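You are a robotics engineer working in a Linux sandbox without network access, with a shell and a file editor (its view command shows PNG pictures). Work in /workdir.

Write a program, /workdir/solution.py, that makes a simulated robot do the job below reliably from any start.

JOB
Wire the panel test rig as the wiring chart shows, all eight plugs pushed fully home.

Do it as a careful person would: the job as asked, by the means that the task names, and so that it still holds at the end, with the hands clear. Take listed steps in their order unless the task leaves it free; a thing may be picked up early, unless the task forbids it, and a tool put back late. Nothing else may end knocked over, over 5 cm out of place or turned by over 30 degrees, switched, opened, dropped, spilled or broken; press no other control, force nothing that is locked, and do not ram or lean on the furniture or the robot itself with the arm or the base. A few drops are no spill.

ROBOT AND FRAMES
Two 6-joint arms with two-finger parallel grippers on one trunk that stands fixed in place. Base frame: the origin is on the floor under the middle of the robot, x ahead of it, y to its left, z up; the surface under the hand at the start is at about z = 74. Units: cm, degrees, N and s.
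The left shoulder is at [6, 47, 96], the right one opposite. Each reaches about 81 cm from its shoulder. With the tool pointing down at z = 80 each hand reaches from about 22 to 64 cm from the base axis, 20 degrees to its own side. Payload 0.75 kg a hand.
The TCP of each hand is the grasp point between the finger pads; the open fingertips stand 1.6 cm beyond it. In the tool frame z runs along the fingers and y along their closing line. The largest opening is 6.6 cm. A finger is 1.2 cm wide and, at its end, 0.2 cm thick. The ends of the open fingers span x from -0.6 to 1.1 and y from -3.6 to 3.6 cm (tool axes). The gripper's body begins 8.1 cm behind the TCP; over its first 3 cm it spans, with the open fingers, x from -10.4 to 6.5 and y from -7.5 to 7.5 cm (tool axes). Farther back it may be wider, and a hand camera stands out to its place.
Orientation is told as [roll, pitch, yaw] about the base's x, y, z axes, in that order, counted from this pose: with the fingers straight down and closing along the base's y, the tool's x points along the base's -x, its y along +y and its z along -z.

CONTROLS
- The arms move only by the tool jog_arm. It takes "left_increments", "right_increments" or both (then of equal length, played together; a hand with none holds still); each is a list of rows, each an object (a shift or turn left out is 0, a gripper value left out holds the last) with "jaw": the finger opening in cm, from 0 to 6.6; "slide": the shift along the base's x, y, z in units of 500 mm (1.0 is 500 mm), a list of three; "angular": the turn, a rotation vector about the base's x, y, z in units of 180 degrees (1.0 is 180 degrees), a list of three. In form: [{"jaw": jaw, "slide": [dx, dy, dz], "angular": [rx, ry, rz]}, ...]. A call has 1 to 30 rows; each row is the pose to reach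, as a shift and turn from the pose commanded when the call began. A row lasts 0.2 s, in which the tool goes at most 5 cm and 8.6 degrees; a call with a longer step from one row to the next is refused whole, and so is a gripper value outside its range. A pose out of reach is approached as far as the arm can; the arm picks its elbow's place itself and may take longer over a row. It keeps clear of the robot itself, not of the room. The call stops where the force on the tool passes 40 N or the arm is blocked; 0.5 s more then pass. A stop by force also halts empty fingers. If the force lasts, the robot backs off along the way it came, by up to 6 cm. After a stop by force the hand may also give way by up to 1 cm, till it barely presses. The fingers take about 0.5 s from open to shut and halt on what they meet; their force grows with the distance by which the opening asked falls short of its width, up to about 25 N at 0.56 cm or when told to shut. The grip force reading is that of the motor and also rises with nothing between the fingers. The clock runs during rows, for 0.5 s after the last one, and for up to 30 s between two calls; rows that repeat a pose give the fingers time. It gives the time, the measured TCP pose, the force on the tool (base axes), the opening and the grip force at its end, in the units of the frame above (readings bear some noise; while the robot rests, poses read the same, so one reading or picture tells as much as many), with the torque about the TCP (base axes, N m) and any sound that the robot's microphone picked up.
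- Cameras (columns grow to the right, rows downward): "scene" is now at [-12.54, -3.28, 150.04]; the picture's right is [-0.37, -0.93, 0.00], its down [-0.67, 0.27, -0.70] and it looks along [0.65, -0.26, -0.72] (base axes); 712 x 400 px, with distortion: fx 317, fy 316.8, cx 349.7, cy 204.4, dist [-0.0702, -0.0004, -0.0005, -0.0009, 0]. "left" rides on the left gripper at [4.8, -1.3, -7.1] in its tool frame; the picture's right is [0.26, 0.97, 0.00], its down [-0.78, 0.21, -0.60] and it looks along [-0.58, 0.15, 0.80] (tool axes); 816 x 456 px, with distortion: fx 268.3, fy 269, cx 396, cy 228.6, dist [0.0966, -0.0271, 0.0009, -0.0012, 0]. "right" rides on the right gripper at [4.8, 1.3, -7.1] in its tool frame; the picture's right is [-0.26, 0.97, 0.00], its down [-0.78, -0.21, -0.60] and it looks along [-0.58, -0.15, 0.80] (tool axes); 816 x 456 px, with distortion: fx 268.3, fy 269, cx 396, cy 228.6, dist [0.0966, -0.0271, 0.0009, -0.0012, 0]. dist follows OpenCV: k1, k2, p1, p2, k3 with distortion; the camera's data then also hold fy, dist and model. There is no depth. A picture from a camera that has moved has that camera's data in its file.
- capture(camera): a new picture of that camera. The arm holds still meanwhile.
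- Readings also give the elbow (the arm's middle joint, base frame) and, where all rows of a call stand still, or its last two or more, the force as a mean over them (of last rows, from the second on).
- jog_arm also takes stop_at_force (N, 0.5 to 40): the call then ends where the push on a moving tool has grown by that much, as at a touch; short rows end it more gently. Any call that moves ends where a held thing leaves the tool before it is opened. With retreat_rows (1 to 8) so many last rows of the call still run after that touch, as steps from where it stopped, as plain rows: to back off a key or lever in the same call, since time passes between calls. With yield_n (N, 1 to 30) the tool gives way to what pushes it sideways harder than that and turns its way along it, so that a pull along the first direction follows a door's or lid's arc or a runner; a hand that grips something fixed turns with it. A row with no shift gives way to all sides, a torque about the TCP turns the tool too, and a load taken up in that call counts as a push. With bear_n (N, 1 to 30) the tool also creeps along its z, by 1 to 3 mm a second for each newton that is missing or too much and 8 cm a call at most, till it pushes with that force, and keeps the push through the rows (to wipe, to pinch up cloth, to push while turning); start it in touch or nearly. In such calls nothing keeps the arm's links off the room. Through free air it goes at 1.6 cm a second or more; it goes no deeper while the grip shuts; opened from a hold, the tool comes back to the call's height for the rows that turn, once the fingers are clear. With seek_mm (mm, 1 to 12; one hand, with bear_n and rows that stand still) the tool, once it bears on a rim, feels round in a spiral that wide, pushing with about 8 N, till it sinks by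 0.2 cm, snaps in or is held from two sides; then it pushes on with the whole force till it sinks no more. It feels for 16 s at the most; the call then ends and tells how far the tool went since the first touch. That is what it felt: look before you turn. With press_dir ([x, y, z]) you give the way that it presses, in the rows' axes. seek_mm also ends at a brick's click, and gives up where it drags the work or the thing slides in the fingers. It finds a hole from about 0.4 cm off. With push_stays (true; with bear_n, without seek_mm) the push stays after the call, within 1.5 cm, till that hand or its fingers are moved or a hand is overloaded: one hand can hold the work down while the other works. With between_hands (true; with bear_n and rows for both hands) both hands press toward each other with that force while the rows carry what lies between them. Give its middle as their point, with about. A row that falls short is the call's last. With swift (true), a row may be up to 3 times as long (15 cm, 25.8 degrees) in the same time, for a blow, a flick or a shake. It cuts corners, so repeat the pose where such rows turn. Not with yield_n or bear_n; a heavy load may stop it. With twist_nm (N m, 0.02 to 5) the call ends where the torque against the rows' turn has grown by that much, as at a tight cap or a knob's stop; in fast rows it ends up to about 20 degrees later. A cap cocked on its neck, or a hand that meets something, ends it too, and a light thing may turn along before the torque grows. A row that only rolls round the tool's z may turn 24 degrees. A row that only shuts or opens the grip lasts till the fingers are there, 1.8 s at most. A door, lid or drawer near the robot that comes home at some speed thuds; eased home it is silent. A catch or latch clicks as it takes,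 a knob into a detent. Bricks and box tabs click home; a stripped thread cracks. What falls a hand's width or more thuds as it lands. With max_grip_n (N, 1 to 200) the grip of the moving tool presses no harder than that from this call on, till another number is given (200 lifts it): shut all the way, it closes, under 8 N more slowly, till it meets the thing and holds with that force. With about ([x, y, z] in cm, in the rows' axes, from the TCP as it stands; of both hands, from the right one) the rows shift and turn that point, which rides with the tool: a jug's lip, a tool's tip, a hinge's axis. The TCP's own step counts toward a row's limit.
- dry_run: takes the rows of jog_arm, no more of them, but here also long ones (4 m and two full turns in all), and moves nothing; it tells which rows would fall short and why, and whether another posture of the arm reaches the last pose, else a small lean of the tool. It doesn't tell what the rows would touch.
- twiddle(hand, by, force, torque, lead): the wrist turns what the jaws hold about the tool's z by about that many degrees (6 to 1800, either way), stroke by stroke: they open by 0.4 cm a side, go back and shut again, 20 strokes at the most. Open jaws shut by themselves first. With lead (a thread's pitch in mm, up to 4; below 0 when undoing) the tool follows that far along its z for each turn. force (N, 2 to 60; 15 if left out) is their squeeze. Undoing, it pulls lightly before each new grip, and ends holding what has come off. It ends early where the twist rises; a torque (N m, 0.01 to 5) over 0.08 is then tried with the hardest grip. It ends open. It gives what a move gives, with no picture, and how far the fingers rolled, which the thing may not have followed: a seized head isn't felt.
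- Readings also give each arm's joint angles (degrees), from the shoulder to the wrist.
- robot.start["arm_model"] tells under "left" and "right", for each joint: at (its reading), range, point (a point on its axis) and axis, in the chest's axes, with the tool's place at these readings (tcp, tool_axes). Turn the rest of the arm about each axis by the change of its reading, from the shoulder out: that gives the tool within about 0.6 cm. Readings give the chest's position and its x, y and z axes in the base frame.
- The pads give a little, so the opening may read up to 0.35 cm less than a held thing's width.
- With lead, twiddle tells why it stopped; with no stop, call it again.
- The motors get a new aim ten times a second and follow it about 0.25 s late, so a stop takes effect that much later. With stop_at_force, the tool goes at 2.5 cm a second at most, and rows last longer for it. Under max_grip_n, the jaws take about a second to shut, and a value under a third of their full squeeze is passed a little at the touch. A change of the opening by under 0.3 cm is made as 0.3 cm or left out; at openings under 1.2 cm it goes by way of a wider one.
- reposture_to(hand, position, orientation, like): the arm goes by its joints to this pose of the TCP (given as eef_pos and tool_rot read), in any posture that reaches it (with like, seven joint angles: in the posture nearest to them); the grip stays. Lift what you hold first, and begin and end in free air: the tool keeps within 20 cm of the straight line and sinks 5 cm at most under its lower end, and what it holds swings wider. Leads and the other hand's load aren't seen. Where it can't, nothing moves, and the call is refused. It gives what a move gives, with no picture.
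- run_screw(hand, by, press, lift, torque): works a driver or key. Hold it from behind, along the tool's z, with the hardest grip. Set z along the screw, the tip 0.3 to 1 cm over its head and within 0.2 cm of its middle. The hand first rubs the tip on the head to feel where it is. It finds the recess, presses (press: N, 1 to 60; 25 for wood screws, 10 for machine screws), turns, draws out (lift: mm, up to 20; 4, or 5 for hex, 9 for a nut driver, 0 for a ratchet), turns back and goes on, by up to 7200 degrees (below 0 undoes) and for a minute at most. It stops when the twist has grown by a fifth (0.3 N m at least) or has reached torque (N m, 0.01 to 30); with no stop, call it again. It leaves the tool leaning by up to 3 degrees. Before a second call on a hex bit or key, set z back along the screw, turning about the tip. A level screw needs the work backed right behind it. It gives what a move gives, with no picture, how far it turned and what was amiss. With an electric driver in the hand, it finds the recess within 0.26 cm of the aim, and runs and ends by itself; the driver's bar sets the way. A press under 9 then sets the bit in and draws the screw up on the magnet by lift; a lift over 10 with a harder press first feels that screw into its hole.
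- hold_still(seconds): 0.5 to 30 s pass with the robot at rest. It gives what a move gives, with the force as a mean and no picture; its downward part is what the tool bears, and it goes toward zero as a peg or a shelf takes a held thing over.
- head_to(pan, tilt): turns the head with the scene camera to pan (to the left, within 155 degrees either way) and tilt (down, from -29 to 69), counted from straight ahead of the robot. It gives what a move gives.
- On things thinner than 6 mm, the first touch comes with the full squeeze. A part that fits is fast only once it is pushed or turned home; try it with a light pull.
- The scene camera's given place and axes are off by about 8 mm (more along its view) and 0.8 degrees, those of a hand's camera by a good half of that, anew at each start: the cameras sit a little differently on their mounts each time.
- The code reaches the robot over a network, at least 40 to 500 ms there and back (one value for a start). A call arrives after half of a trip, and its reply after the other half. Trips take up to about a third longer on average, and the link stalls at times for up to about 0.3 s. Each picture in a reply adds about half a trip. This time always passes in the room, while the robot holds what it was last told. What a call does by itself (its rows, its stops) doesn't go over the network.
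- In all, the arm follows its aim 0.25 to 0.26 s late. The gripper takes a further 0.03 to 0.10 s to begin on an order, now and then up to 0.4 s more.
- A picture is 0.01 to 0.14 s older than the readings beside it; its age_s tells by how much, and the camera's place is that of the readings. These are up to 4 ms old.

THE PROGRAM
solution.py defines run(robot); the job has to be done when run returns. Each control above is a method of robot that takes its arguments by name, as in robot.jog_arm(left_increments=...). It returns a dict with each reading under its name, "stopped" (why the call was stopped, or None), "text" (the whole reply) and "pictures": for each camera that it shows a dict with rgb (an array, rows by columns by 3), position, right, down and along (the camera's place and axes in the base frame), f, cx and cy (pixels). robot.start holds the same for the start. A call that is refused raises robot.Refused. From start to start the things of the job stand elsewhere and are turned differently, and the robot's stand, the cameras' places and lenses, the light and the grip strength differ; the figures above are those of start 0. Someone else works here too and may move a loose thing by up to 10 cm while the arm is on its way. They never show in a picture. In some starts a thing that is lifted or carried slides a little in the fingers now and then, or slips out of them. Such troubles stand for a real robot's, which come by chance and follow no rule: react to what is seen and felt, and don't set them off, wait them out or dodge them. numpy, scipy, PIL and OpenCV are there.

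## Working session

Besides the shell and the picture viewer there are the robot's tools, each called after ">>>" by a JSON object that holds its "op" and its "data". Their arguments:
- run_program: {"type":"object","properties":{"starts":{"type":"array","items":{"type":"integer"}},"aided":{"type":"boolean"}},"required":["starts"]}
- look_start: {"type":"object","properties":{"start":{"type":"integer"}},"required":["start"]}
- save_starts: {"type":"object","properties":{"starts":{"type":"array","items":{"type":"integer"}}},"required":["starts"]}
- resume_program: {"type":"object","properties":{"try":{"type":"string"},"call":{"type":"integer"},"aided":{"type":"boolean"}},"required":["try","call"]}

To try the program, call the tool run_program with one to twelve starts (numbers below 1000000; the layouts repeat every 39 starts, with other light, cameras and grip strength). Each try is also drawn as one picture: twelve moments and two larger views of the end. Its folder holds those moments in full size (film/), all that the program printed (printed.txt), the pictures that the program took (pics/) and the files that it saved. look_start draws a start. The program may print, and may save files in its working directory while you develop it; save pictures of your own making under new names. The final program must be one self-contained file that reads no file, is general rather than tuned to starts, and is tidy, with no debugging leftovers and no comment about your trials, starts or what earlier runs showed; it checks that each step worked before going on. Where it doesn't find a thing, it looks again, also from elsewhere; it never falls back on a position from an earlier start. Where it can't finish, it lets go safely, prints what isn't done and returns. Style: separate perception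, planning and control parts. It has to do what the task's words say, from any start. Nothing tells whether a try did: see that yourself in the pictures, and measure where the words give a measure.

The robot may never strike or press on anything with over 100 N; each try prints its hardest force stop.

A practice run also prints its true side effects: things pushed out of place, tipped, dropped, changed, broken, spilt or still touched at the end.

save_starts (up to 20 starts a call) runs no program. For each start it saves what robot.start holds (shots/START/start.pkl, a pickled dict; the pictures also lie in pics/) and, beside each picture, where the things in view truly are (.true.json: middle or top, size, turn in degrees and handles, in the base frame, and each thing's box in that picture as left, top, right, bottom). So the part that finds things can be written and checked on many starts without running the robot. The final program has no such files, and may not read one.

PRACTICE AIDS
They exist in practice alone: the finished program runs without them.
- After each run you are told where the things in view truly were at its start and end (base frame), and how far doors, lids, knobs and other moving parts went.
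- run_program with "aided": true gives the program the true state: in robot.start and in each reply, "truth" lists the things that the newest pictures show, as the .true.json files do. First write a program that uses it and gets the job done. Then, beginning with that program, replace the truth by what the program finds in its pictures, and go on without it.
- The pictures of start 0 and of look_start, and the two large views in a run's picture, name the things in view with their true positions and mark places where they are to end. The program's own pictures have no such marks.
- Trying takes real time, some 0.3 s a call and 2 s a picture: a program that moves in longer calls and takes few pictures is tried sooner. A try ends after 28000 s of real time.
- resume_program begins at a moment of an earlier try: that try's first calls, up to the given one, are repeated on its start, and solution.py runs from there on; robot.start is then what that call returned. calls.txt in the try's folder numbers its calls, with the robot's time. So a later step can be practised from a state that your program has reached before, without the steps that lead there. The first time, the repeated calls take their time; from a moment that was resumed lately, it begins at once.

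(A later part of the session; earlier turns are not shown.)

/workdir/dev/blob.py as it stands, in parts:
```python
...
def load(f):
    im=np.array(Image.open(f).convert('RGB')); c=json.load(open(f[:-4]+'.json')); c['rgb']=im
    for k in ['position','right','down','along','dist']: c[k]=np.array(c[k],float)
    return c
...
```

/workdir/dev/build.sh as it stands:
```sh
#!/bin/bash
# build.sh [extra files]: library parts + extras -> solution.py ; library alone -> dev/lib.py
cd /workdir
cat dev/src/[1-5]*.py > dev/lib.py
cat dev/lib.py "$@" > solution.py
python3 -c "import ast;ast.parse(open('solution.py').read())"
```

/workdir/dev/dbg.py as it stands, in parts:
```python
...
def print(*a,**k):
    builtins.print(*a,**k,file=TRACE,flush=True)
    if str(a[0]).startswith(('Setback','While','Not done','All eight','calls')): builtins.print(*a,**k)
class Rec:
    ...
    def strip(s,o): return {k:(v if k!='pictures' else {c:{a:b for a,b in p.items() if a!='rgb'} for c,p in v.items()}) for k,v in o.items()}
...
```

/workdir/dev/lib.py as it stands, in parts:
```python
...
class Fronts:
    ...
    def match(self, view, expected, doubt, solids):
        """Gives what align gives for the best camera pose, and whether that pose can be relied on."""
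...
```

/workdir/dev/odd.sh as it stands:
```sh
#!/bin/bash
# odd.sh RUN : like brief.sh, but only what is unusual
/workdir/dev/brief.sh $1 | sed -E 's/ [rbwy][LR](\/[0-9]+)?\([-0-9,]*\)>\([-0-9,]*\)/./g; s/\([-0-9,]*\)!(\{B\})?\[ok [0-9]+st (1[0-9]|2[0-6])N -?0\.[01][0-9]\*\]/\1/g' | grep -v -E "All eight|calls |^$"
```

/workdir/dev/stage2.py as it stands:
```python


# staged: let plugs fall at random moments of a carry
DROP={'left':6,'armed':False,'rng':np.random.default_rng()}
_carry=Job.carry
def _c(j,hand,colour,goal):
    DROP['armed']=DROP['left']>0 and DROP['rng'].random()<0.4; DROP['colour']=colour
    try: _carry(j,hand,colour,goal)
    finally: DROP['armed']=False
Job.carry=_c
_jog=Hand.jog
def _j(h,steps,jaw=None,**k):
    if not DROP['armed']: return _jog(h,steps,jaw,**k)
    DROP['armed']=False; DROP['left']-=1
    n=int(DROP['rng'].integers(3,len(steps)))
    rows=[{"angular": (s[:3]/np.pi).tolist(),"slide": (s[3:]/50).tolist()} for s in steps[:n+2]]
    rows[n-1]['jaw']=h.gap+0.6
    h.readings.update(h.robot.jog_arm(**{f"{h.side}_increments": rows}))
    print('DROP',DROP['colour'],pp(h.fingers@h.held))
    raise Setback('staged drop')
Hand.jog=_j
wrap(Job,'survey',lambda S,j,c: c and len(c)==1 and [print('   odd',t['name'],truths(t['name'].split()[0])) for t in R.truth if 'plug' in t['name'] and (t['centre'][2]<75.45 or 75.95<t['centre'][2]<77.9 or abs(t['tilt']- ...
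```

```bash
cd /workdir && dev/brief.sh 038 | sed -E 's/<pic[0-9]+ like[^>]*>//g' | cut -c1-260
```

```text
== 038_start21
 rL(-6,5,1)![ok 5st 18N 0.05*] wR(-6,-4,1)![ok 6st 22N 0.04*] rL(-6,13,-6)![ok 6st 19N 0.08*]
  STAGED right (-17.00 -16.47 0.60 | 0.0 0.0 -120.0)
 wR(-16,-18,-80)![ok 5st 20N -0.03*]
  Not done: yellow plug in keypad OUT, yellow plug in tester KEYS, blue plug in tester SIGNAL, blue plug in panel SIGNAL.
  calls 144 MB 178 pics 34 cpu 23 time 248.3

== 038_start37
 rR(-6,4,-0)![ok 5st 16N 0.03*] wR(-6,-5,0)![ok 6st 24N 0.01*]
  STAGED left (-17.00 16.48 0.65 | 0.0 0.0 120.0)
 rL(-16,17,82)![ok 6st 20N 0.08*]
  STAGED right (-17.00 -16.58 0.60 | 0.0 0.0 -120.0)
 wR(-16,-18,-81)![ok 6st 22N 0.00*]
  Not done: yellow plug in keypad OUT, yellow plug in tester KEYS, blue plug in tester SIGNAL, blue plug in panel SIGNAL.
  calls 158 MB 173 pics 35 cpu 22 time 313.6

== 038_start7
 rR(-6,5,0)![ok 6st 18N -0.02*] wR(-6,-4,0)![ok 5st 19N -0.00*]
  STAGED right (-17.00 16.44 0.65 | 0.0 0.0 165.0)
 rL/0(-16,15,-73)>(-17,16) rL/0(-16,19,71)>(-8,28) rL(-8,28,64)!<held 5deg -0.05 -0.07>[ok 7st 19N 0.11*]
  STAGED right (-17.00 -16.56 0.60 | 0.0 0.0 -120.0)
 wR/0(-16,-17,-78)>(-8,-14) wR(-7,-14,-20)![ok 5st 23N 0.02*]
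  Not done: yellow plug in keypad OUT, yellow plug in tester KEYS, blue plug in tester SIGNAL, blue plug in panel SIGNAL.
  calls 197 MB 181 pics 44 cpu 29 time 421.9
```

```bash
cd /workdir && dev/build.sh dev/dbg.py dev/stage2.py
```

```text
(no output)
```

>>> {"op": "run_program", "data": {"starts": [162,164,165,166,167,168,169,178], "aided": true}}

```text
start 162: the program ran to its end; ended at 2287 s after 1129 calls; force stops 0; side effects: none; picture: runs/039_start162/film.png
truly, at the start (base frame, cm): blue signal lead middle [38.3, 5.2, 75.3]; blue plug middle [48.5, 9.5, 75.6], turned -91.0 degrees; blue plug middle [48.4, 0.5, 75.6], turned -91.0 degrees; red power lead middle [38.0, -12.9, 75.3]; red plug middle [48.3, -8.5, 75.6], turned -91.0 degrees; red plug middle [48.2, -17.5, 75.6], turned -91.0 degrees; white lamp lead middle [37.8, -30.8, 75.3]; white plug middle [48.0, -26.5, 75.6], turned -91.0 degrees; white plug middle [47.9, -35.5, 75.6], turned -91.0 degrees; yellow keypad lead middle [37.5, -48.8, 75.3]; yellow plug middle [48.0, -44.5, 75.6], turned -91.0 degrees; yellow plug middle [47.9, -53.5, 75.6], turned -91.0 degrees; panel test rig middle [47.0, -22.0, 78.3], turned -91.0 degrees
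truly, at the end (base frame, cm): blue signal lead middle [47.7, -29.2, 76.1]; blue plug middle [54.7, -23.7, 78.2], turned -100.0 degrees; blue plug middle [54.8, -34.0, 75.9], turned -39.0 degrees; red power lead middle [51.3, -10.0, 77.7]; red plug middle [55.0, 5.0, 78.1], turned 99.0 degrees; red plug middle [54.9, -13.3, 78.2], turned -86.0 degrees; white lamp lead middle [42.8, -32.7, 75.7]; white plug middle [54.8, -29.4, 78.1], turned -90.0 degrees; white plug middle [50.5, -36.7, 75.6], turned -77.0 degrees; yellow keypad lead middle [45.1, -11.7, 76.8]; yellow plug middle [55.3, -4.7, 78.2], turned -90.0 degrees; yellow plug middle [55.2, -18.4, 78.2], turned -91.0 degrees; panel test rig middle [47.3, -22.1, 78.3], turned -91.0 degrees
Setback: staged drop.
Setback: staged drop.
Setback: staged drop.
Setback: the fingers do not hold the red plug.
Setback: the red plug is not where it was.
Setback: the red plug is not where it was.
Setback: the red plug is not where it was.
Setback: the red plug is not where it was.
Setback: the red plug is not where it was.
Setback: the fingers do not hold the red plug.
Setback: staged drop.
Setback: staged drop.
Setback: stopped in row 11 (right hand): the arm was blocked (hand on something outside); the commanded pose is now the measured one.
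Setback: the blue lead cannot be reached.
Setback: the blue lead cannot be reached.
Setback: the blue lead cannot be reached.
Setback: the blue lead cannot be reached.
Setback: the blue lead cannot be reached.
Setback: the white plug is not where it was.
Setback: the white plug is not where it was.
Setback: the white plug is not where it was.
Setback: the white plug has slid in the fingers.
Setback: the red lead cannot be reached.
Setback: the white plug is not where it was.
Not done: red plug in supply OUT, blue plug in tester SIGNAL, blue plug in panel SIGNAL, white plug in panel LAMP.
calls 1129 MB 203 pics 317 cpu 129 time 2286.5

start 164: the program ran to its end; ended at 976 s after 552 calls; force stops 0; side effects: none; picture: runs/039_start164/film.png
truly, at the start (base frame, cm): blue signal lead middle [37.8, 4.9, 75.3]; blue plug middle [48.0, 9.5, 75.6], turned -89.0 degrees; blue plug middle [48.1, 0.5, 75.6], turned -89.0 degrees; red power lead middle [38.1, -13.2, 75.3]; red plug middle [48.4, -17.5, 75.6], turned -89.0 degrees; white lamp lead middle [38.4, -31.1, 75.3]; white plug middle [48.5, -26.5, 75.6], turned -89.0 degrees; white plug middle [48.6, -35.5, 75.6], turned -89.0 degrees; yellow keypad lead middle [38.7, -49.1, 75.3]; yellow plug middle [49.0, -44.5, 75.6], turned -89.0 degrees; yellow plug middle [49.2, -53.5, 75.6], turned -89.0 degrees; panel test rig middle [47.4, -22.0, 78.3], turned -89.0 degrees
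truly, at the end (base frame, cm): blue signal lead middle [45.4, -32.9, 76.5]; blue plug middle [55.0, -23.7, 78.2], turned -89.0 degrees; blue plug middle [55.2, -39.9, 78.2], turned -89.0 degrees; red power lead middle [43.6, -5.8, 75.8]; red plug middle [51.0, 5.8, 75.6], turned -57.0 degrees; red plug middle [54.8, -12.9, 78.2], turned -89.0 degrees; white lamp lead middle [45.6, -37.7, 76.6]; white plug middle [55.1, -29.1, 78.2], turned -89.0 degrees; white plug middle [55.3, -46.9, 78.2], turned -89.0 degrees; yellow keypad lead middle [44.9, -11.2, 76.7]; yellow plug middle [55.2, -18.1, 78.2], turned -89.0 degrees; panel test rig middle [47.4, -22.0, 78.3], turned -89.0 degrees
Setback: staged drop.
Setback: staged drop.
Setback: staged drop.
Setback: staged drop.
Setback: staged drop.
Setback: the red lead cannot be reached.
Setback: the red lead cannot be reached.
Setback: the red lead cannot be reached.
Setback: the red lead cannot be reached.
Setback: the red lead cannot be reached.
Setback: the red lead cannot be reached.
Setback: staged drop.
Not done: red plug in supply OUT.
calls 552 MB 179 pics 138 cpu 68 time 976.3

start 165: the program ran to its end; ended at 760 s after 465 calls; force stops 0; side effects: none; picture: runs/039_start165/film.png
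truly, at the start (base frame, cm): blue signal lead middle [29.8, 6.2, 75.3]; blue plug middle [40.2, 10.1, 75.6], turned -93.0 degrees; blue plug middle [39.7, 1.1, 75.6], turned -93.0 degrees; red power lead middle [28.9, -11.8, 75.3]; red plug middle [39.3, -7.8, 75.6], turned -93.0 degrees; red plug middle [38.8, -16.8, 75.6], turned -93.0 degrees; white lamp lead middle [28.0, -29.8, 75.3]; white plug middle [38.4, -25.8, 75.6], turned -93.0 degrees; white plug middle [37.9, -34.8, 75.6], turned -93.0 degrees; yellow keypad lead middle [27.0, -47.7, 75.3]; yellow plug middle [37.7, -43.8, 75.6], turned -93.0 degrees; yellow plug middle [37.2, -52.8, 75.6], turned -93.0 degrees; panel test rig middle [37.5, -21.3, 78.3], turned -93.0 degrees; wiring chart middle [68.4, -26.5, 87.3], turned -88.0 degrees
truly, at the end (base frame, cm): blue signal lead middle [35.0, -31.7, 76.5]; blue plug middle [45.2, -23.5, 78.2], turned -92.0 degrees; blue plug middle [44.3, -39.6, 78.2], turned -92.0 degrees; red power lead middle [36.8, -2.9, 76.4]; red plug middle [46.8, 5.8, 78.2], turned -93.0 degrees; red plug middle [45.8, -12.6, 78.2], turned -94.0 degrees; white lamp lead middle [34.8, -36.9, 76.8]; white plug middle [44.9, -28.8, 78.2], turned -93.0 degrees; white plug middle [43.9, -46.6, 78.3], turned -93.0 degrees; yellow keypad lead middle [35.9, -10.5, 76.5]; yellow plug middle [46.5, -4.2, 78.2], turned -93.0 degrees; yellow plug middle [45.7, -17.8, 78.2], turned -93.0 degrees; panel test rig middle [37.8, -21.2, 78.3], turned -93.0 degrees
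Setback: staged drop.
Setback: staged drop.
Setback: staged drop.
Setback: staged drop.
Setback: staged drop.
Setback: staged drop.
All eight plugs are home.
calls 465 MB 182 pics 101 cpu 57 time 760.0

start 166: the program ran to its end; ended at 978 s after 563 calls; force stops 0; side effects: none; picture: runs/039_start166/film.png
truly, at the start (base frame, cm): blue signal lead middle [30.2, 11.1, 75.3]; blue plug middle [40.5, 15.3, 75.6], turned -92.0 degrees; blue plug middle [40.2, 6.3, 75.6], turned -92.0 degrees; red power lead middle [29.7, -6.9, 75.3]; red plug middle [40.0, -2.7, 75.6], turned -92.0 degrees; red plug middle [39.7, -11.7, 75.6], turned -92.0 degrees; white lamp lead middle [29.1, -24.9, 75.3]; white plug middle [39.4, -20.7, 75.6], turned -92.0 degrees; white plug middle [39.2, -29.7, 75.6], turned -92.0 degrees; yellow keypad lead middle [28.6, -42.9, 75.3]; yellow plug middle [39.2, -38.7, 75.6], turned -92.0 degrees; yellow plug middle [38.9, -47.7, 75.6], turned -92.0 degrees; panel test rig middle [38.5, -16.2, 78.3], turned -92.0 degrees; wiring chart middle [68.9, -14.3, 87.3], turned -88.0 degrees
truly, at the end (base frame, cm): blue signal lead middle [36.7, -26.9, 76.5]; blue plug middle [46.6, -18.4, 78.2], turned -91.0 degrees; blue plug middle [46.2, -34.5, 78.2], turned -92.0 degrees; red power lead middle [37.4, 1.9, 76.4]; red plug middle [47.2, 11.0, 78.2], turned -91.0 degrees; red plug middle [46.8, -7.5, 78.2], turned -92.0 degrees; white lamp lead middle [36.7, -32.1, 76.7]; white plug middle [46.5, -23.7, 78.2], turned -91.0 degrees; white plug middle [46.1, -41.5, 78.2], turned -91.0 degrees; yellow keypad lead middle [36.9, -5.7, 76.5]; yellow plug middle [47.2, 1.0, 78.2], turned -91.0 degrees; yellow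 plug middle [46.9, -12.7, 78.2], turned -91.0 degrees; panel test rig middle [39.1, -16.4, 78.3], turned -91.0 degrees
Setback: staged drop.
Setback: staged drop.
Setback: staged drop.
Setback: staged drop.
Setback: staged drop.
All eight plugs are home.
calls 563 MB 190 pics 121 cpu 64 time 978.0

start 167: the program ran to its end; ended at 1074 s after 551 calls; force stops 0; side effects: none; picture: runs/039_start167/film.png
truly, at the start (base frame, cm): blue signal lead middle [23.7, 14.5, 75.3]; blue plug middle [33.8, 19.0, 75.6], turned -90.0 degrees; blue plug middle [33.8, 10.0, 75.6], turned -90.0 degrees; red power lead middle [23.7, -3.5, 75.3]; red plug middle [33.9, 1.0, 75.6], turned -90.0 degrees; red plug middle [33.9, -8.0, 75.6], turned -90.0 degrees; white lamp lead middle [23.7, -21.5, 75.3]; white plug middle [33.9, -17.0, 75.6], turned -90.0 degrees; white plug middle [33.9, -26.0, 75.6], turned -90.0 degrees; yellow keypad lead middle [23.7, -39.5, 75.3]; yellow plug middle [34.1, -35.0, 75.6], turned -90.0 degrees; yellow plug middle [34.1, -44.0, 75.6], turned -90.0 degrees; panel test rig middle [32.8, -12.5, 78.3], turned -90.0 degrees; wiring chart middle [60.8, -21.2, 87.3], turned -92.0 degrees
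truly, at the end (base frame, cm): blue signal lead middle [31.0, -22.7, 76.5]; blue plug middle [40.7, -14.4, 78.2], turned -90.0 degrees; blue plug middle [40.8, -30.6, 78.2], turned -90.0 degrees; red power lead middle [31.1, 5.6, 76.4]; red plug middle [40.6, 14.9, 78.2], turned -89.0 degrees; red plug middle [40.7, -3.6, 78.2], turned -90.0 degrees; white lamp lead middle [31.2, -28.6, 76.8]; white plug middle [40.7, -19.8, 78.2], turned -89.0 degrees; white plug middle [40.8, -37.6, 78.3], turned -89.0 degrees; yellow keypad lead middle [30.7, -1.8, 76.6]; yellow plug middle [40.9, 4.9, 78.2], turned -89.0 degrees; yellow plug middle [40.9, -8.8, 78.2], turned -90.0 degrees; panel test rig middle [33.2, -12.6, 78.3], turned -90.0 degrees; wiring chart middle [60.8, -21.2, 87.3], turned -92.0 degrees
Setback: staged drop.
Setback: staged drop.
Setback: staged drop.
Setback: staged drop.
Setback: staged drop.
Setback: staged drop.
All eight plugs are home.
calls 551 MB 181 pics 113 cpu 58 time 1073.6

start 168: the program ran to its end; ended at 1295 s after 706 calls; force stops 0; side effects: none; picture: runs/039_start168/film.png
truly, at the start (base frame, cm): blue signal lead middle [29.2, 16.2, 75.3]; blue plug middle [39.5, 20.5, 75.6], turned -91.0 degrees; blue plug middle [39.3, 11.5, 75.6], turned -91.0 degrees; red power lead middle [28.8, -1.8, 75.3]; red plug middle [39.1, 2.5, 75.6], turned -91.0 degrees; red plug middle [38.9, -6.5, 75.6], turned -91.0 degrees; white lamp lead middle [28.5, -19.8, 75.3]; white plug middle [38.7, -15.5, 75.6], turned -91.0 degrees; white plug middle [38.5, -24.5, 75.6], turned -91.0 degrees; yellow keypad lead middle [28.1, -37.8, 75.3]; yellow plug middle [38.6, -33.5, 75.6], turned -91.0 degrees; yellow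 plug middle [38.4, -42.5, 75.6], turned -91.0 degrees; panel test rig middle [37.8, -11.0, 78.3], turned -91.0 degrees
truly, at the end (base frame, cm): blue signal lead middle [36.0, -21.4, 76.3]; blue plug middle [45.8, -13.1, 78.2], turned -91.0 degrees; blue plug middle [45.6, -29.3, 78.1], turned -91.0 degrees; red power lead middle [36.6, 7.0, 76.4]; red plug middle [46.3, 16.2, 78.2], turned -90.0 degrees; red plug middle [46.0, -2.3, 78.2], turned -91.0 degrees; white lamp lead middle [36.0, -27.1, 76.7]; white plug middle [45.7, -18.5, 78.2], turned -91.0 degrees; white plug middle [45.4, -36.3, 78.3], turned -91.0 degrees; yellow keypad lead middle [36.1, -0.3, 76.6]; yellow plug middle [46.3, 6.2, 78.2], turned -91.0 degrees; yellow plug middle [46.1, -7.5, 78.2], turned -91.0 degrees; panel test rig middle [38.3, -11.2, 78.3], turned -91.0 degrees
Setback: staged drop.
Setback: staged drop.
Setback: staged drop.
Setback: staged drop.
Setback: staged drop.
Setback: staged drop.
All eight plugs are home.
calls 706 MB 182 pics 146 cpu 66 time 1295.0

start 169: the program ran to its end; ended at 913 s after 493 calls; force stops 0; side effects: none; picture: runs/039_start169/film.png
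truly, at the start (base frame, cm): blue signal lead middle [38.7, 9.5, 75.3]; blue plug middle [48.8, 14.0, 75.6], turned -90.0 degrees; blue plug middle [48.8, 5.0, 75.6], turned -90.0 degrees; red power lead middle [38.7, -8.5, 75.3]; red plug middle [48.9, -4.0, 75.6], turned -90.0 degrees; red plug middle [48.9, -13.0, 75.6], turned -90.0 degrees; white lamp lead middle [38.7, -26.5, 75.3]; white plug middle [48.8, -22.0, 75.6], turned -90.0 degrees; white plug middle [48.8, -31.0, 75.6], turned -90.0 degrees; yellow keypad lead middle [38.7, -44.5, 75.3]; yellow plug middle [49.1, -40.0, 75.6], turned -90.0 degrees; yellow plug middle [49.1, -49.0, 75.6], turned -90.0 degrees; panel test rig middle [47.8, -17.5, 78.3], turned -90.0 degrees
truly, at the end (base frame, cm): blue signal lead middle [46.3, -28.2, 76.5]; blue plug middle [55.9, -19.4, 78.2], turned -89.0 degrees; blue plug middle [56.1, -35.6, 78.2], turned -88.0 degrees; red power lead middle [46.2, 0.4, 76.4]; red plug middle [55.6, 9.9, 78.2], turned -88.0 degrees; red plug middle [55.8, -8.6, 78.2], turned -90.0 degrees; white lamp lead middle [46.4, -33.4, 76.8]; white plug middle [56.0, -24.8, 78.2], turned -89.0 degrees; white plug middle [56.1, -42.6, 78.3], turned -90.0 degrees; yellow keypad lead middle [45.8, -6.9, 76.7]; yellow plug middle [55.9, -0.1, 78.2], turned -89.0 degrees; yellow plug middle [56.1, -13.8, 78.2], turned -89.0 degrees; panel test rig middle [48.4, -17.7, 78.3], turned -89.0 degrees
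Setback: staged drop.
Setback: staged drop.
Setback: staged drop.
Setback: staged drop.
Setback: staged drop.
Setback: staged drop.
All eight plugs are home.
calls 493 MB 179 pics 112 cpu 51 time 912.6

start 178: the program ran to its end; ended at 792 s after 466 calls; force stops 0; side effects: none; picture: runs/039_start178/film.png
truly, at the start (base frame, cm): blue signal lead middle [23.7, 14.5, 75.3]; blue plug middle [33.8, 19.0, 75.6], turned -90.0 degrees; blue plug middle [33.8, 10.0, 75.6], turned -90.0 degrees; red power lead middle [23.7, -3.5, 75.3]; red plug middle [33.9, 1.0, 75.6], turned -90.0 degrees; red plug middle [33.9, -8.0, 75.6], turned -90.0 degrees; white lamp lead middle [23.7, -21.5, 75.3]; white plug middle [33.8, -17.0, 75.6], turned -90.0 degrees; white plug middle [33.8, -26.0, 75.6], turned -90.0 degrees; yellow keypad lead middle [23.7, -39.5, 75.3]; yellow plug middle [34.1, -35.0, 75.6], turned -90.0 degrees; yellow plug middle [34.1, -44.0, 75.6], turned -90.0 degrees; panel test rig middle [32.8, -12.5, 78.3], turned -90.0 degrees; wiring chart middle [63.8, -16.0, 87.3], turned -89.0 degrees
truly, at the end (base frame, cm): blue signal lead middle [31.3, -22.7, 76.4]; blue plug middle [41.0, -14.4, 78.2], turned -89.0 degrees; blue plug middle [41.1, -30.5, 78.2], turned -91.0 degrees; red power lead middle [31.2, 5.5, 76.3]; red plug middle [40.6, 14.9, 78.2], turned -89.0 degrees; red plug middle [40.8, -3.6, 78.1], turned -90.0 degrees; white lamp lead middle [31.5, -28.6, 76.8]; white plug middle [41.0, -19.8, 78.2], turned -89.0 degrees; white plug middle [41.2, -37.6, 78.3], turned -90.0 degrees; yellow keypad lead middle [30.9, -1.9, 76.6]; yellow plug middle [41.0, 4.9, 78.2], turned -89.0 degrees; yellow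 plug middle [41.2, -8.8, 78.2], turned -89.0 degrees; panel test rig middle [33.4, -12.7, 78.3], turned -89.0 degrees
Setback: staged drop.
Setback: staged drop.
Setback: staged drop.
Setback: staged drop.
Setback: staged drop.
Setback: staged drop.
All eight plugs are home.
calls 466 MB 181 pics 100 cpu 54 time 792.2
```

```bash
cd /workdir && dev/odd.sh 039 | sed -E 's/<pic[0-9]+ like[^>]*>//g' | grep -v -E "staged drop|DROP" | cut -c1-260 | awk '{printf "%s ", $0} /^==/{print ""}' | sed 's/== /\n== /g; s/  */ /g'
```

```text
== 039_start162 
 rR wR.. ... . odd blue plug TRUE (-6.37 6.65 2.30|-66 41) (-6.80 -2.96 0.60|-14 90) bR(-5,-3,-14)! <insp -0.13 q0.98> bR/30 bR/30(-2,-14,-8)!<hover 0.81><held 10deg -0.00 0.03> #223 ["right hand out of reach, approached as far as the arm can: row 2 (row 2: the arm can't take that pose from this posture; short by 0.7 cm and 4.0 degrees)"] [ok 8st 22N 0.37*] odd red plug TRUE (-6.55 -20.60 1.60|35 50) (-1.35 8.90 3.20|0 90) .<hover 0.61> Setback: the fingers do not hold the red plug. <insp -0.14 q1.00> odd red plug TRUE (-6.25 -20.80 1.50|51 62) (-1.35 8.90 3.20|0 90) .<hover 0.53> odd red plug TRUE (-9.25 -20.80 1.20|87 77) (-1.35 8.90 3.20|0 90) rR/30(-9,-22,-88)!<hover None> Setback: the red plug is not where it was. odd red plug TRUE (-9.25 -20.80 1.20|87 77) (-1.35 8.90 3.20|0 90) rR/30(-9,-22,-87)!<hover None> Setback: the red plug is not where it was. odd red plug TRUE (-9.25 -20.80 1.20|87 77) (-1.35 8.90 3.20|0 90) rR/30(-9,-22,-88)!<hover None> Setback: the red plug is not where it was. <insp -0.14 q0.99> odd red plug TRUE (-9.25 -20.80 1.20|87 77) (-1.35 8.90 3.20|0 90) .<hover None> Setback: the red plug is not where it was. odd red plug TRUE (-9.25 -20.80 1.20|87 77) (-1.35 8.90 3.20|0 90) rR/30(-9,-22,-88)!<hover None>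 Setback: the red plug is not where it was. odd red plug TRUE (-9.25 -20.80 1.20|87 77) (-1.35 8.90 3.20|0 90) .<hover 0.56> Setback: the fingers do not hold the red plug. <insp -0.13 q1.00> odd red plug TRUE (-9.55 -20.70 1.20|90 78) (-1.35 8.90 3.20|0 90) rR/30(-9,-22,-87)!<hover 0.51><held 5deg -0.21 0.12>[ok 6st 22N 0.15*]... yR(-10,-17,-23)! <insp -0.13 q1.00> yR/30{B} yR/30 wR(-6,-14,-1)! #604 ['heard: pop'] {B}<held 5deg -0.30 0.19> #612 ['stopped in row 11 (right hand): the arm was blocked (hand on something outside); the commanded pose is now the measured one'] Setback: stopped in row 11 (right hand): the arm was blocked (hand on something outside); the commanded pose is now the measured one. <insp -0.16 q1.00><insp -0.14 q1.00><insp -0.06 q0.19><insp -0.10 q0.23><insp -0.27 q0.40><insp -0.26 q0.42><insp -0.05 q0.16><insp -0.07 q0.13>{B}[ok 6st 14N -0.03] NOMOVE Setback: the blue lead cannot be reached. <insp -0.05 q0.19><insp -0.05 q0.23><insp -0.19 q1.00><insp -0.24 q1.00><insp -0.05 q0.16><insp -0.08 q0.16> NOMOVE Setback: the blue lead cannot be reached. <insp -0.08 q0.20><insp -0.06 q0.21><insp -0.20 q1.00><insp -0.25 q1.00><insp -0.04 q0.14><insp -0.08 q0.13> NOMOVE Setback: the blue lead cannot be reached. <insp -0.05 q0.20><insp -0.08 q0.20><insp -0.20 q1.00><insp -0.24 q1.00><insp -0.06 q0.15><insp -0.07 q0.14> NOMOVE Setback: the blue lead cannot be reached. <insp -0.03 q0.20><insp -0.09 q0.20><insp -0.20 q1.00><insp -0.24 q1.00><insp -0.05 q0.15><insp -0.08 q0.14> NOMOVE Setback: the blue lead cannot be reached. <insp -0.06 q0.21><insp -0.09 q0.20><insp -0.20 q1.00><insp -0.22 q1.00><insp -0.05 q0.15><insp -0.07 q0.14>[ok 5st 19N 0.02] wR(-4,-11,-32)!<hover None> Setback: the white plug is not where it was. <insp -0.05 q0.20><insp -0.10 q0.19><insp -0.05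 q0.16><insp -0.08 q0.14> wR/30(-4,-11,-31)!<hover None> Setback: the white plug is not where it was. <insp -0.06 q0.18><insp -0.09 q0.24><insp -0.05 q0.14><insp -0.08 q0.13> wR/30(-4,-11,-34)!<hover None> Setback: the white plug is not where it was. <insp -0.08 q0.19><insp -0.05 q0.21><insp -0.05 q0.14><insp -0.07 q0.17> wR(-6,-15,1)!{B}<heldfit q0.38> Setback: the white plug has slid in the fingers. <insp -0.17 q1.00><insp -0.14 q1.00><insp -0.04 q0.18><insp -0.07 q0.22><insp -0.32 q0.41><insp -0.28 q0.40><insp -0.05 q0.17><insp -0.07 q0.14>{B}[ok 6st 20N -0.01] NOMOVE Setback: the red lead cannot be reached. <insp -0.13 q1.00><insp -0.13 q1.00><insp -0.04 q0.20><insp -0.05 q0.19><insp -0.18 q1.00><insp -0.21 q1.00><insp -0.05 q0.14><insp -0.08 q0.13> wR/30(-4,-11,-30)!<hover None> Setback: the white plug is not where it was. Not done: red plug in supply OUT, blue plug in tester SIGNAL, blue plug in panel SIGNAL, white plug in panel LAMP. 
== 039_start164 
 rR(-6,5,0)! rR wR... .. bR bR(-5,3,36)! bR/30(-4,-1,24)! bR/30 rR/30(-6,13,-6)! NOMOVE Setback: the red lead cannot be reached. NOMOVE Setback: the red lead cannot be reached. NOMOVE Setback: the red lead cannot be reached. NOMOVE Setback: the red lead cannot be reached. NOMOVE Setback: the red lead cannot be reached. NOMOVE Setback: the red lead cannot be reached. .. .. yR/30 yR wR Not done: red plug in supply OUT. 
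== 039_start165 
 rR wR. . . . .<hover 0.81> odd blue plug TRUE (-7.15 21.02 0.60|-22 90) (-10.99 8.40 1.50|-37 99) .<hover 0.68>. bR bR rR(-7,12,-14)! rL/30... yR(-15,-18,-39)![MISS 10st 35N -0.22][ok 10st 34N 0.19*] yR wR 
== 039_start166 
 rR(-6,5,-0)! rR(-7,4,1)![ok 7st 27N 0.06*] wR... . bR(-5,-3,-13)![ok 8st 24N 0.48]<insp -0.22 q0.95><insp -0.23 q0.98>{B}[ok 6st 20N 0.08*] bR{B} rL{B}... odd yellow plug TRUE (-14.00 -3.19 1.50|15 97) (-16.34 -17.93 0.60|-10 90) . yR(-15,-18,-36)!{B}[ok 9st 31N -0.07*] yR(-16,10,46)! yR/30(-10,14,33)! yR/30 wR{B}{B}[ok 6st 21N 0.04] 
== 039_start167 
 rR wR(-6,-5,0)![MISS 9st 34N -0.18]<insp -0.17 q0.91>{B}[ok 7st 17N 0.08*]. .. . . . . .. bR{B} bR{B} rL{B}.... yR yR{B} wR(-6,-14,3)!{B}[ok 8st 29N 0.29]{B}[ok 4st 16N 0.09*] 
== 039_start168 
 rR wR(-6,-4,-0)! wR.... bR(-5,-2,-9)![ok 8st 25N 0.36]<insp -0.17 q1.00><insp -0.16 q1.00>{B}[ok 4st 15N 0.04*] bR(-5,3,39)!{B}[ok 10st 36N 0.01]{B}[ok 9st 31N 0.11]{B}[ok 8st 26N 0.09]{B}[ok 9st 32N 0.09]{B}[ok 10st 31N 0.09] rL{B}. . ... yR/30(-8,3,-1)! yR/30 yR/30(-13,-8,-68)!{B}<held 11deg 0.08 0.11>[ok 7st 19N -0.08*] wR(-6,-14,2)! odd white plug TRUE (-1.42 -7.17 3.20|0 91) (-5.29 -20.74 1.10|-27 80) wR/30(-4,-21,-23)!<hover 0.54>{B}<held 5deg -0.51 -0.00>[ok 6st 18N -0.01*]<insp -0.14 q1.00><insp -0.13 q1.00>{B}[ok 4st 18N -0.06] 
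== 039_start169 
 rR(-6,4,1)! rR/30(-5,8,13)![ok 7st 27N 0.02*] wR.. ... bR(-5,-3,-10)![ok 7st 30N 0.02*] bR. . rL(-13,23,48)![ok 7st 27N 0.10*].. . .. yR/30(-8,2,-19)![ok 7st 31N 0.03*] yR/30 wR(-6,-14,3)![ok 8st 26N 0.89*] 
== 039_start178 
 rR(-6,5,-0)! rR(-4,9,15)! rR/30(-4,9,15)! rR/30 wR. ... bR(-5,-2,-20)! bR/30 bR/30 rL.... yR yR wR(-6,-15,-3)![ok 7st 22N 0.38]<insp -0.15 q0.84><insp -0.14 q0.93>{B}[ok 8st 24N 0.38*] 
```

```bash
cd /workdir && grep -A62 -E "MOVE blue right lean 20 \(-5\.[0-9]+ 3\.[0-9]+ 0.60 .* end 0" runs/039_start168/trace.txt | grep -v -E " like |survey|unbrace" | cut -c1-250 | head -50
```

```text
(no output)
```

```bash
cd /workdir && grep -n "MOVE blue" runs/039_start168/trace.txt | cut -c1-150; n=$(grep -n "MOVE blue" runs/039_start168/trace.txt | tail -1 | cut -d: -f1); sed -n "$n,+75p" runs/039_start168/trace.txt | grep -v -E " like |survey|unbrace" | cut -c1-260 | head -42
```

```text
51:MOVE blue left lean 20 (-6.39 22.49 0.60 | -0.0 0.1 -0.1) -> (-12.64 9.40 0.60 | 0.0 0.0 -25.6) end None
58:MOVE blue left lean 20 (-6.44 31.65 0.60 | -0.2 0.2 11.2) -> (-10.01 17.81 0.60 | 0.0 0.0 -7.9) end None
65:MOVE blue right lean 20 (-12.38 9.89 0.60 | -0.1 -0.1 -27.6) -> (-5.03 -2.28 0.60 | 0.0 0.0 -11.4) end None
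72:MOVE blue right lean 30 (-8.63 18.60 0.60 | -0.1 0.1 22.0) -> (-5.00 2.89 0.60 | 0.0 0.0 -4.5) end None
79:MOVE blue right lean 20 (-4.99 -2.43 0.60 | 0.1 0.2 -9.3) -> (0.00 -18.00 3.20 | 0.0 0.0 0.0) end 1
106:MOVE blue right lean 20 (-4.91 2.97 0.60 | 0.2 0.0 39.0) -> (0.00 -1.80 3.20 | 0.0 0.0 0.0) end 0
MOVE blue right lean 20 (-4.91 2.97 0.60 | 0.2 0.0 39.0) -> (0.00 -1.80 3.20 | 0.0 0.0 0.0) end 0
   hover (-4.95 3.02 0.60 | -0.1 0.1 39.8) q1.00 TRUE (-5.99 2.05 0.60|40 90) (-1.34 -17.97 3.20|0 89)
   #198 took gap 2.47 held [ 0.    0.01  0.   -0.06  0.   -0.03]
   #203 brace (-8.53 19.93 -0.10 | -179.6 11.1 -179.7) [-7.9  9.1 23.9]
   heldfit q0.99
   held change [-0.09 -1.37  0.3  -0.01  0.    0.05] plug (-2.62 -1.73 3.23 | -0.3 -1.5 0.3) TRUE (-4.02 -1.71 3.20|1 90) (-1.34 -17.97 3.20|0 89)
   creep (-1.20 -1.76 3.17)   creep (-1.02 -1.79 3.26)   creep (-0.85 -1.69 3.24)   before press (-0.85 -1.69 3.24 | -0.3 -0.1 0.0) F 6
   #220 press True -0.81/5 -0.78/7 -0.77/8 -0.51/7 -0.46/14 -0.39/17 -0.33/22 -0.22/28 -0.01/26 0.03/36 0.01/2 (0.01 -1.77 3.35 | -0.2 -0.3 0.1) 2.47
   inspect blue (-0.08 -1.83 3.18 | 0.5 2.0 1.9) q1.00 TRUE (-1.52 -1.87 3.30|2 87) (-1.34 -17.97 3.20|-1 90)
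   #233 brace (-8.67 19.71 -0.10 | -179.7 10.8 -179.9) [-7.5  8.1 22.5]
   #239 took gap 2.5 held [ 0.    0.2   0.   -0.19  0.   -0.16]
   before press (-0.08 -1.69 3.18 | 0.8 2.0 1.7) F -0
   #249 press True -0.10/6 -0.08/7 0.02/11 0.05/12 0.08/18 0.10/23 0.11/26 0.14/30 0.17/31 0.11/3 (0.11 -1.75 3.12 | -0.2 -0.3 0.1) 2.47
   inspect blue (0.02 -1.79 3.20 | -0.6 -0.2 -0.0) q1.00 TRUE (-1.42 -1.77 3.20|0 90) (-1.34 -17.97 3.20|-1 90)
   #262 brace (-8.55 19.88 -0.12 | -179.5 11.0 179.9) [-7.8  9.2 23.3]
   #268 took gap 2.5 held [ 0.    0.34  0.   -0.22  0.   -0.13]
   before press (0.02 -1.83 3.20 | -0.4 -0.2 -0.6) F 2
   #277 press True 0.02/6 0.06/6 0.07/10 0.09/13 0.12/15 0.12/22 0.13/22 0.15/26 0.09/3 (0.09 -1.77 3.16 | -0.2 -0.5 0.1) 2.47
   inspect blue (0.01 -1.80 3.20 | -0.5 -0.1 -0.1) q1.00 TRUE (-1.42 -1.77 3.20|0 91) (-1.34 -17.87 3.20|-1 90)
   #290 brace (-8.70 19.91 -0.10 | -179.2 10.9 -179.9) [-6.5  8.3 23.3]
   #296 took gap 2.5 held [ 0.   -0.19  0.   -0.04  0.    0.03]
   before press (0.01 -1.84 3.20 | -0.7 -0.1 -0.3) F 3
   #306 press True 0.02/2 0.05/4 0.06/10 0.06/12 0.07/15 0.08/20 0.10/21 0.14/23 0.16/32 0.09/-0 (0.09 -1.79 3.19 | -0.1 -0.4 0.5) 2.47
   inspect blue (0.00 -1.80 3.20 | 0.6 -0.2 0.1) q1.00 TRUE (-1.42 -1.77 3.20|0 91) (-1.34 -17.87 3.20|0 91)
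   #319 brace (-8.93 19.75 -0.10 | -179.2 10.5 -179.7) [-8.   8.8 21.9]
   #325 took gap 2.5 held [ 0.    0.16  0.   -0.27  0.   -0.18]
   before press (0.00 -1.71 3.20 | 0.9 -0.2 0.1) F 2
   #336 press True 0.01/6 0.01/9 0.02/10 0.03/12 0.05/16 0.07/21 0.10/21 0.12/24 0.14/31 0.18/29 0.09/-0 (0.09 -1.75 3.22 | 0.1 -0.5 0.1) 2.47
   inspect blue (0.02 -1.78 3.20 | -0.5 -0.1 -0.1) q1.00 TRUE (-1.32 -1.77 3.20|0 90) (-1.34 -17.87 3.20|0 91)
MOVE red left lean 20 (-6.35 13.77 0.65 | 0.1 0.0 -0.9) -> (0.00 27.50 3.20 | 0.0 0.0 0.0) end 0
   hover (-6.33 13.73 0.65 | 0.4 0.0 -1.5) q1.00 TRUE (-7.69 13.82 0.60|-2 90) (-1.41 9.03 3.20|0 91)
   #351 took gap 1.17 held [ 0.    0.14  0.   -0.06  0.   -0.02]
   #356 brace (-8.73 2.22 0.03 | 179.5 11.1 -179.7) [-6.9 -9.5 23. ]
   heldfit q1.00
   held change [ 0.01 -0.45 -0.02 -0.04 -0.   -0.07] plug (-2.78 27.83 2.84 | 0.3 0.5 0.4) TRUE (-4.24 27.89 2.90|0 89) (-1.41 9.03 3.20|0 91)
   creep (-1.35 27.47 3.19)   creep (-1.14 27.60 3.18)   creep (-0.97 27.48 3.16)   before press (-0.97 27.48 3.16 | 0.1 0.4 0.1) F 8
   #369 press True -0.78/8 -0.67/13 -0.55/14 -0.48/17 -0.38/21 0.07/18* 0.05/3 (0.05 27.49 3.23 | -0.1 -0.3 0.1) 1.17
   inspect red (0.02 27.51 3.20 | 2.6 0.1 0.5) q1.00 TRUE (-1.53 27.53 3.20|0 90) (-1.51 9.03 3.20|0 91)
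```

```bash
cd /workdir && python3 - <<'P'
import pickle,glob,os,collections
log=pickle.load(open('runs/039_start168/log.pkl','rb'))
for i,(n,kw,o) in enumerate(log):
    if o.get('heard') or 'heard' in o.get('text',''): print(i,n,o.get('heard'),end=' | ')
print()
for d in sorted(glob.glob('runs/02[1-9]_*')+glob.glob('runs/03[0-59]*')):
    if not os.path.exists(d+'/log.pkl'): continue
    log=pickle.load(open(d+'/log.pkl','rb'))
    c=collections.Counter(str(o.get('heard')) for n,kw,o in log if o.get('heard'))
    s=sum(v for k,v in c.items() if 'snap' in k)-sum(v for k,v in c.items() if 'pop' in k)
    caps=[i for i,(n,kw,o) in enumerate(log) if n=='capture' and 'heard' in o.get('text','')]
    if (s!=8 and len(log)>250) or caps: print(os.path.basename(d),dict(c),caps)
P
```

```text
34 jog_arm snap | 76 jog_arm snap | 181 jog_arm snap | 222 jog_arm snap | 368 jog_arm snap | 541 jog_arm snap | 574 jog_arm snap | 642 jog_arm snap | 
031_start142 {'snap': 9, 'pop': 2} []
035_start162 {'snap': 4, 'pop': 1} []
039_start162 {'snap': 7, 'pop': 1} []
039_start164 {'snap': 7} []
```

```bash
cd /workdir && cat > dev/t49.py <<'P'
import glob,re,os,collections,numpy as np
best=collections.Counter(); sb=collections.Counter(); n=0
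for d in sorted(glob.glob('runs/02[1-9]_*')+glob.glob('runs/03[0134]*')):
    f=d+'/trace.txt' if os.path.exists(d+'/trace.txt') else d+'/printed.txt'
    if not os.path.exists(f): continue
    n+=1
    for l in open(f):
        if ' survey ' in l: S=[(a,float(x),float(y),float(w),float(q)) for a,x,y,w,q in re.findall(r'(\w)\((\S+?),(\S+?),(\S+?),q(\S+?)\)',l)]
        g=re.match(r'MOVE (\w)\w+ (\w+) lean (\d+) \((\S+) (\S+) \S+ \| \S+ \S+ (\S+)\)',l)
        if g:
            q=max([s[4] for s in S if s[0]==g[1] and abs(s[1]-float(g[4]))<.2 and abs(s[2]-float(g[5]))<.2] or [0]); best[q]+=1
        if l.startswith('Setback'): sb[re.sub('red|blue|white|yellow','X',l.strip()[:60])]+=1
print(n,sorted(best.items())); print(sb)
P
python3 dev/t49.py; grep -B1 -m2 "MOVE white right lean .. (-[34]\...  *-1[01]" runs/039_start162/trace.txt | cut -c1-400
```

```text
95 [(0.6, 2), (0.7, 35), (0.8, 61), (0.9, 160), (1.0, 587)]
Counter({'Setback: the X plug has slid in the fingers.': 4, 'Setback: the socket for the X plug is not to be made out.': 4, 'Setback: stopped in row 5 (right hand): the force on the too': 2, 'Setback: the X plug is not where it was.': 2, 'Setback: stopped in row 7 (left hand): the held thing left t': 1, 'Setback: the rig is not where it was.': 1, 'Setback: stopped in row 9 (right hand): the held thing left ': 1, 'Setback: the X plug does not go into tester KEYS.': 1, 'Setback: stopped in row 6 (right hand): the held thing left ': 1})
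#886 t=1773 pic242 survey r(-4.0,8.3,75,q0.6) r(-4.9,1.4,-94,q0.5) w(-4.4,-11.1,-32,q0.8) r(-4.1,10.2,77,q0.6) r(-5.7,4.7,-100,q0.5) y(-3.3,3.8,9,q0.6) b(-0.4,-10.9,39,q1.0) w(-5.6,-14.7,2,q0.8)
MOVE white right lean 20 (-4.41 -11.11 0.60 | 0.0 0.0 -32.2) -> (0.00 -25.00 3.20 | 0.0 0.0 0.0) end 1
--
#923 t=1853 pic255 survey r(-5.0,1.3,-94,q0.6) w(-4.4,-11.1,-31,q0.8) r(-4.1,10.2,76,q0.6) r(-5.2,2.2,-90,q0.6) y(-2.9,3.8,8,q0.6) b(-0.4,-10.9,38,q1.0) w(-5.6,-14.7,3,q0.7)
MOVE white right lean 30 (-4.41 -11.11 0.60 | 0.0 -0.0 -31.2) -> (0.00 -25.00 3.20 | 0.0 0.0 0.0) end 1
```

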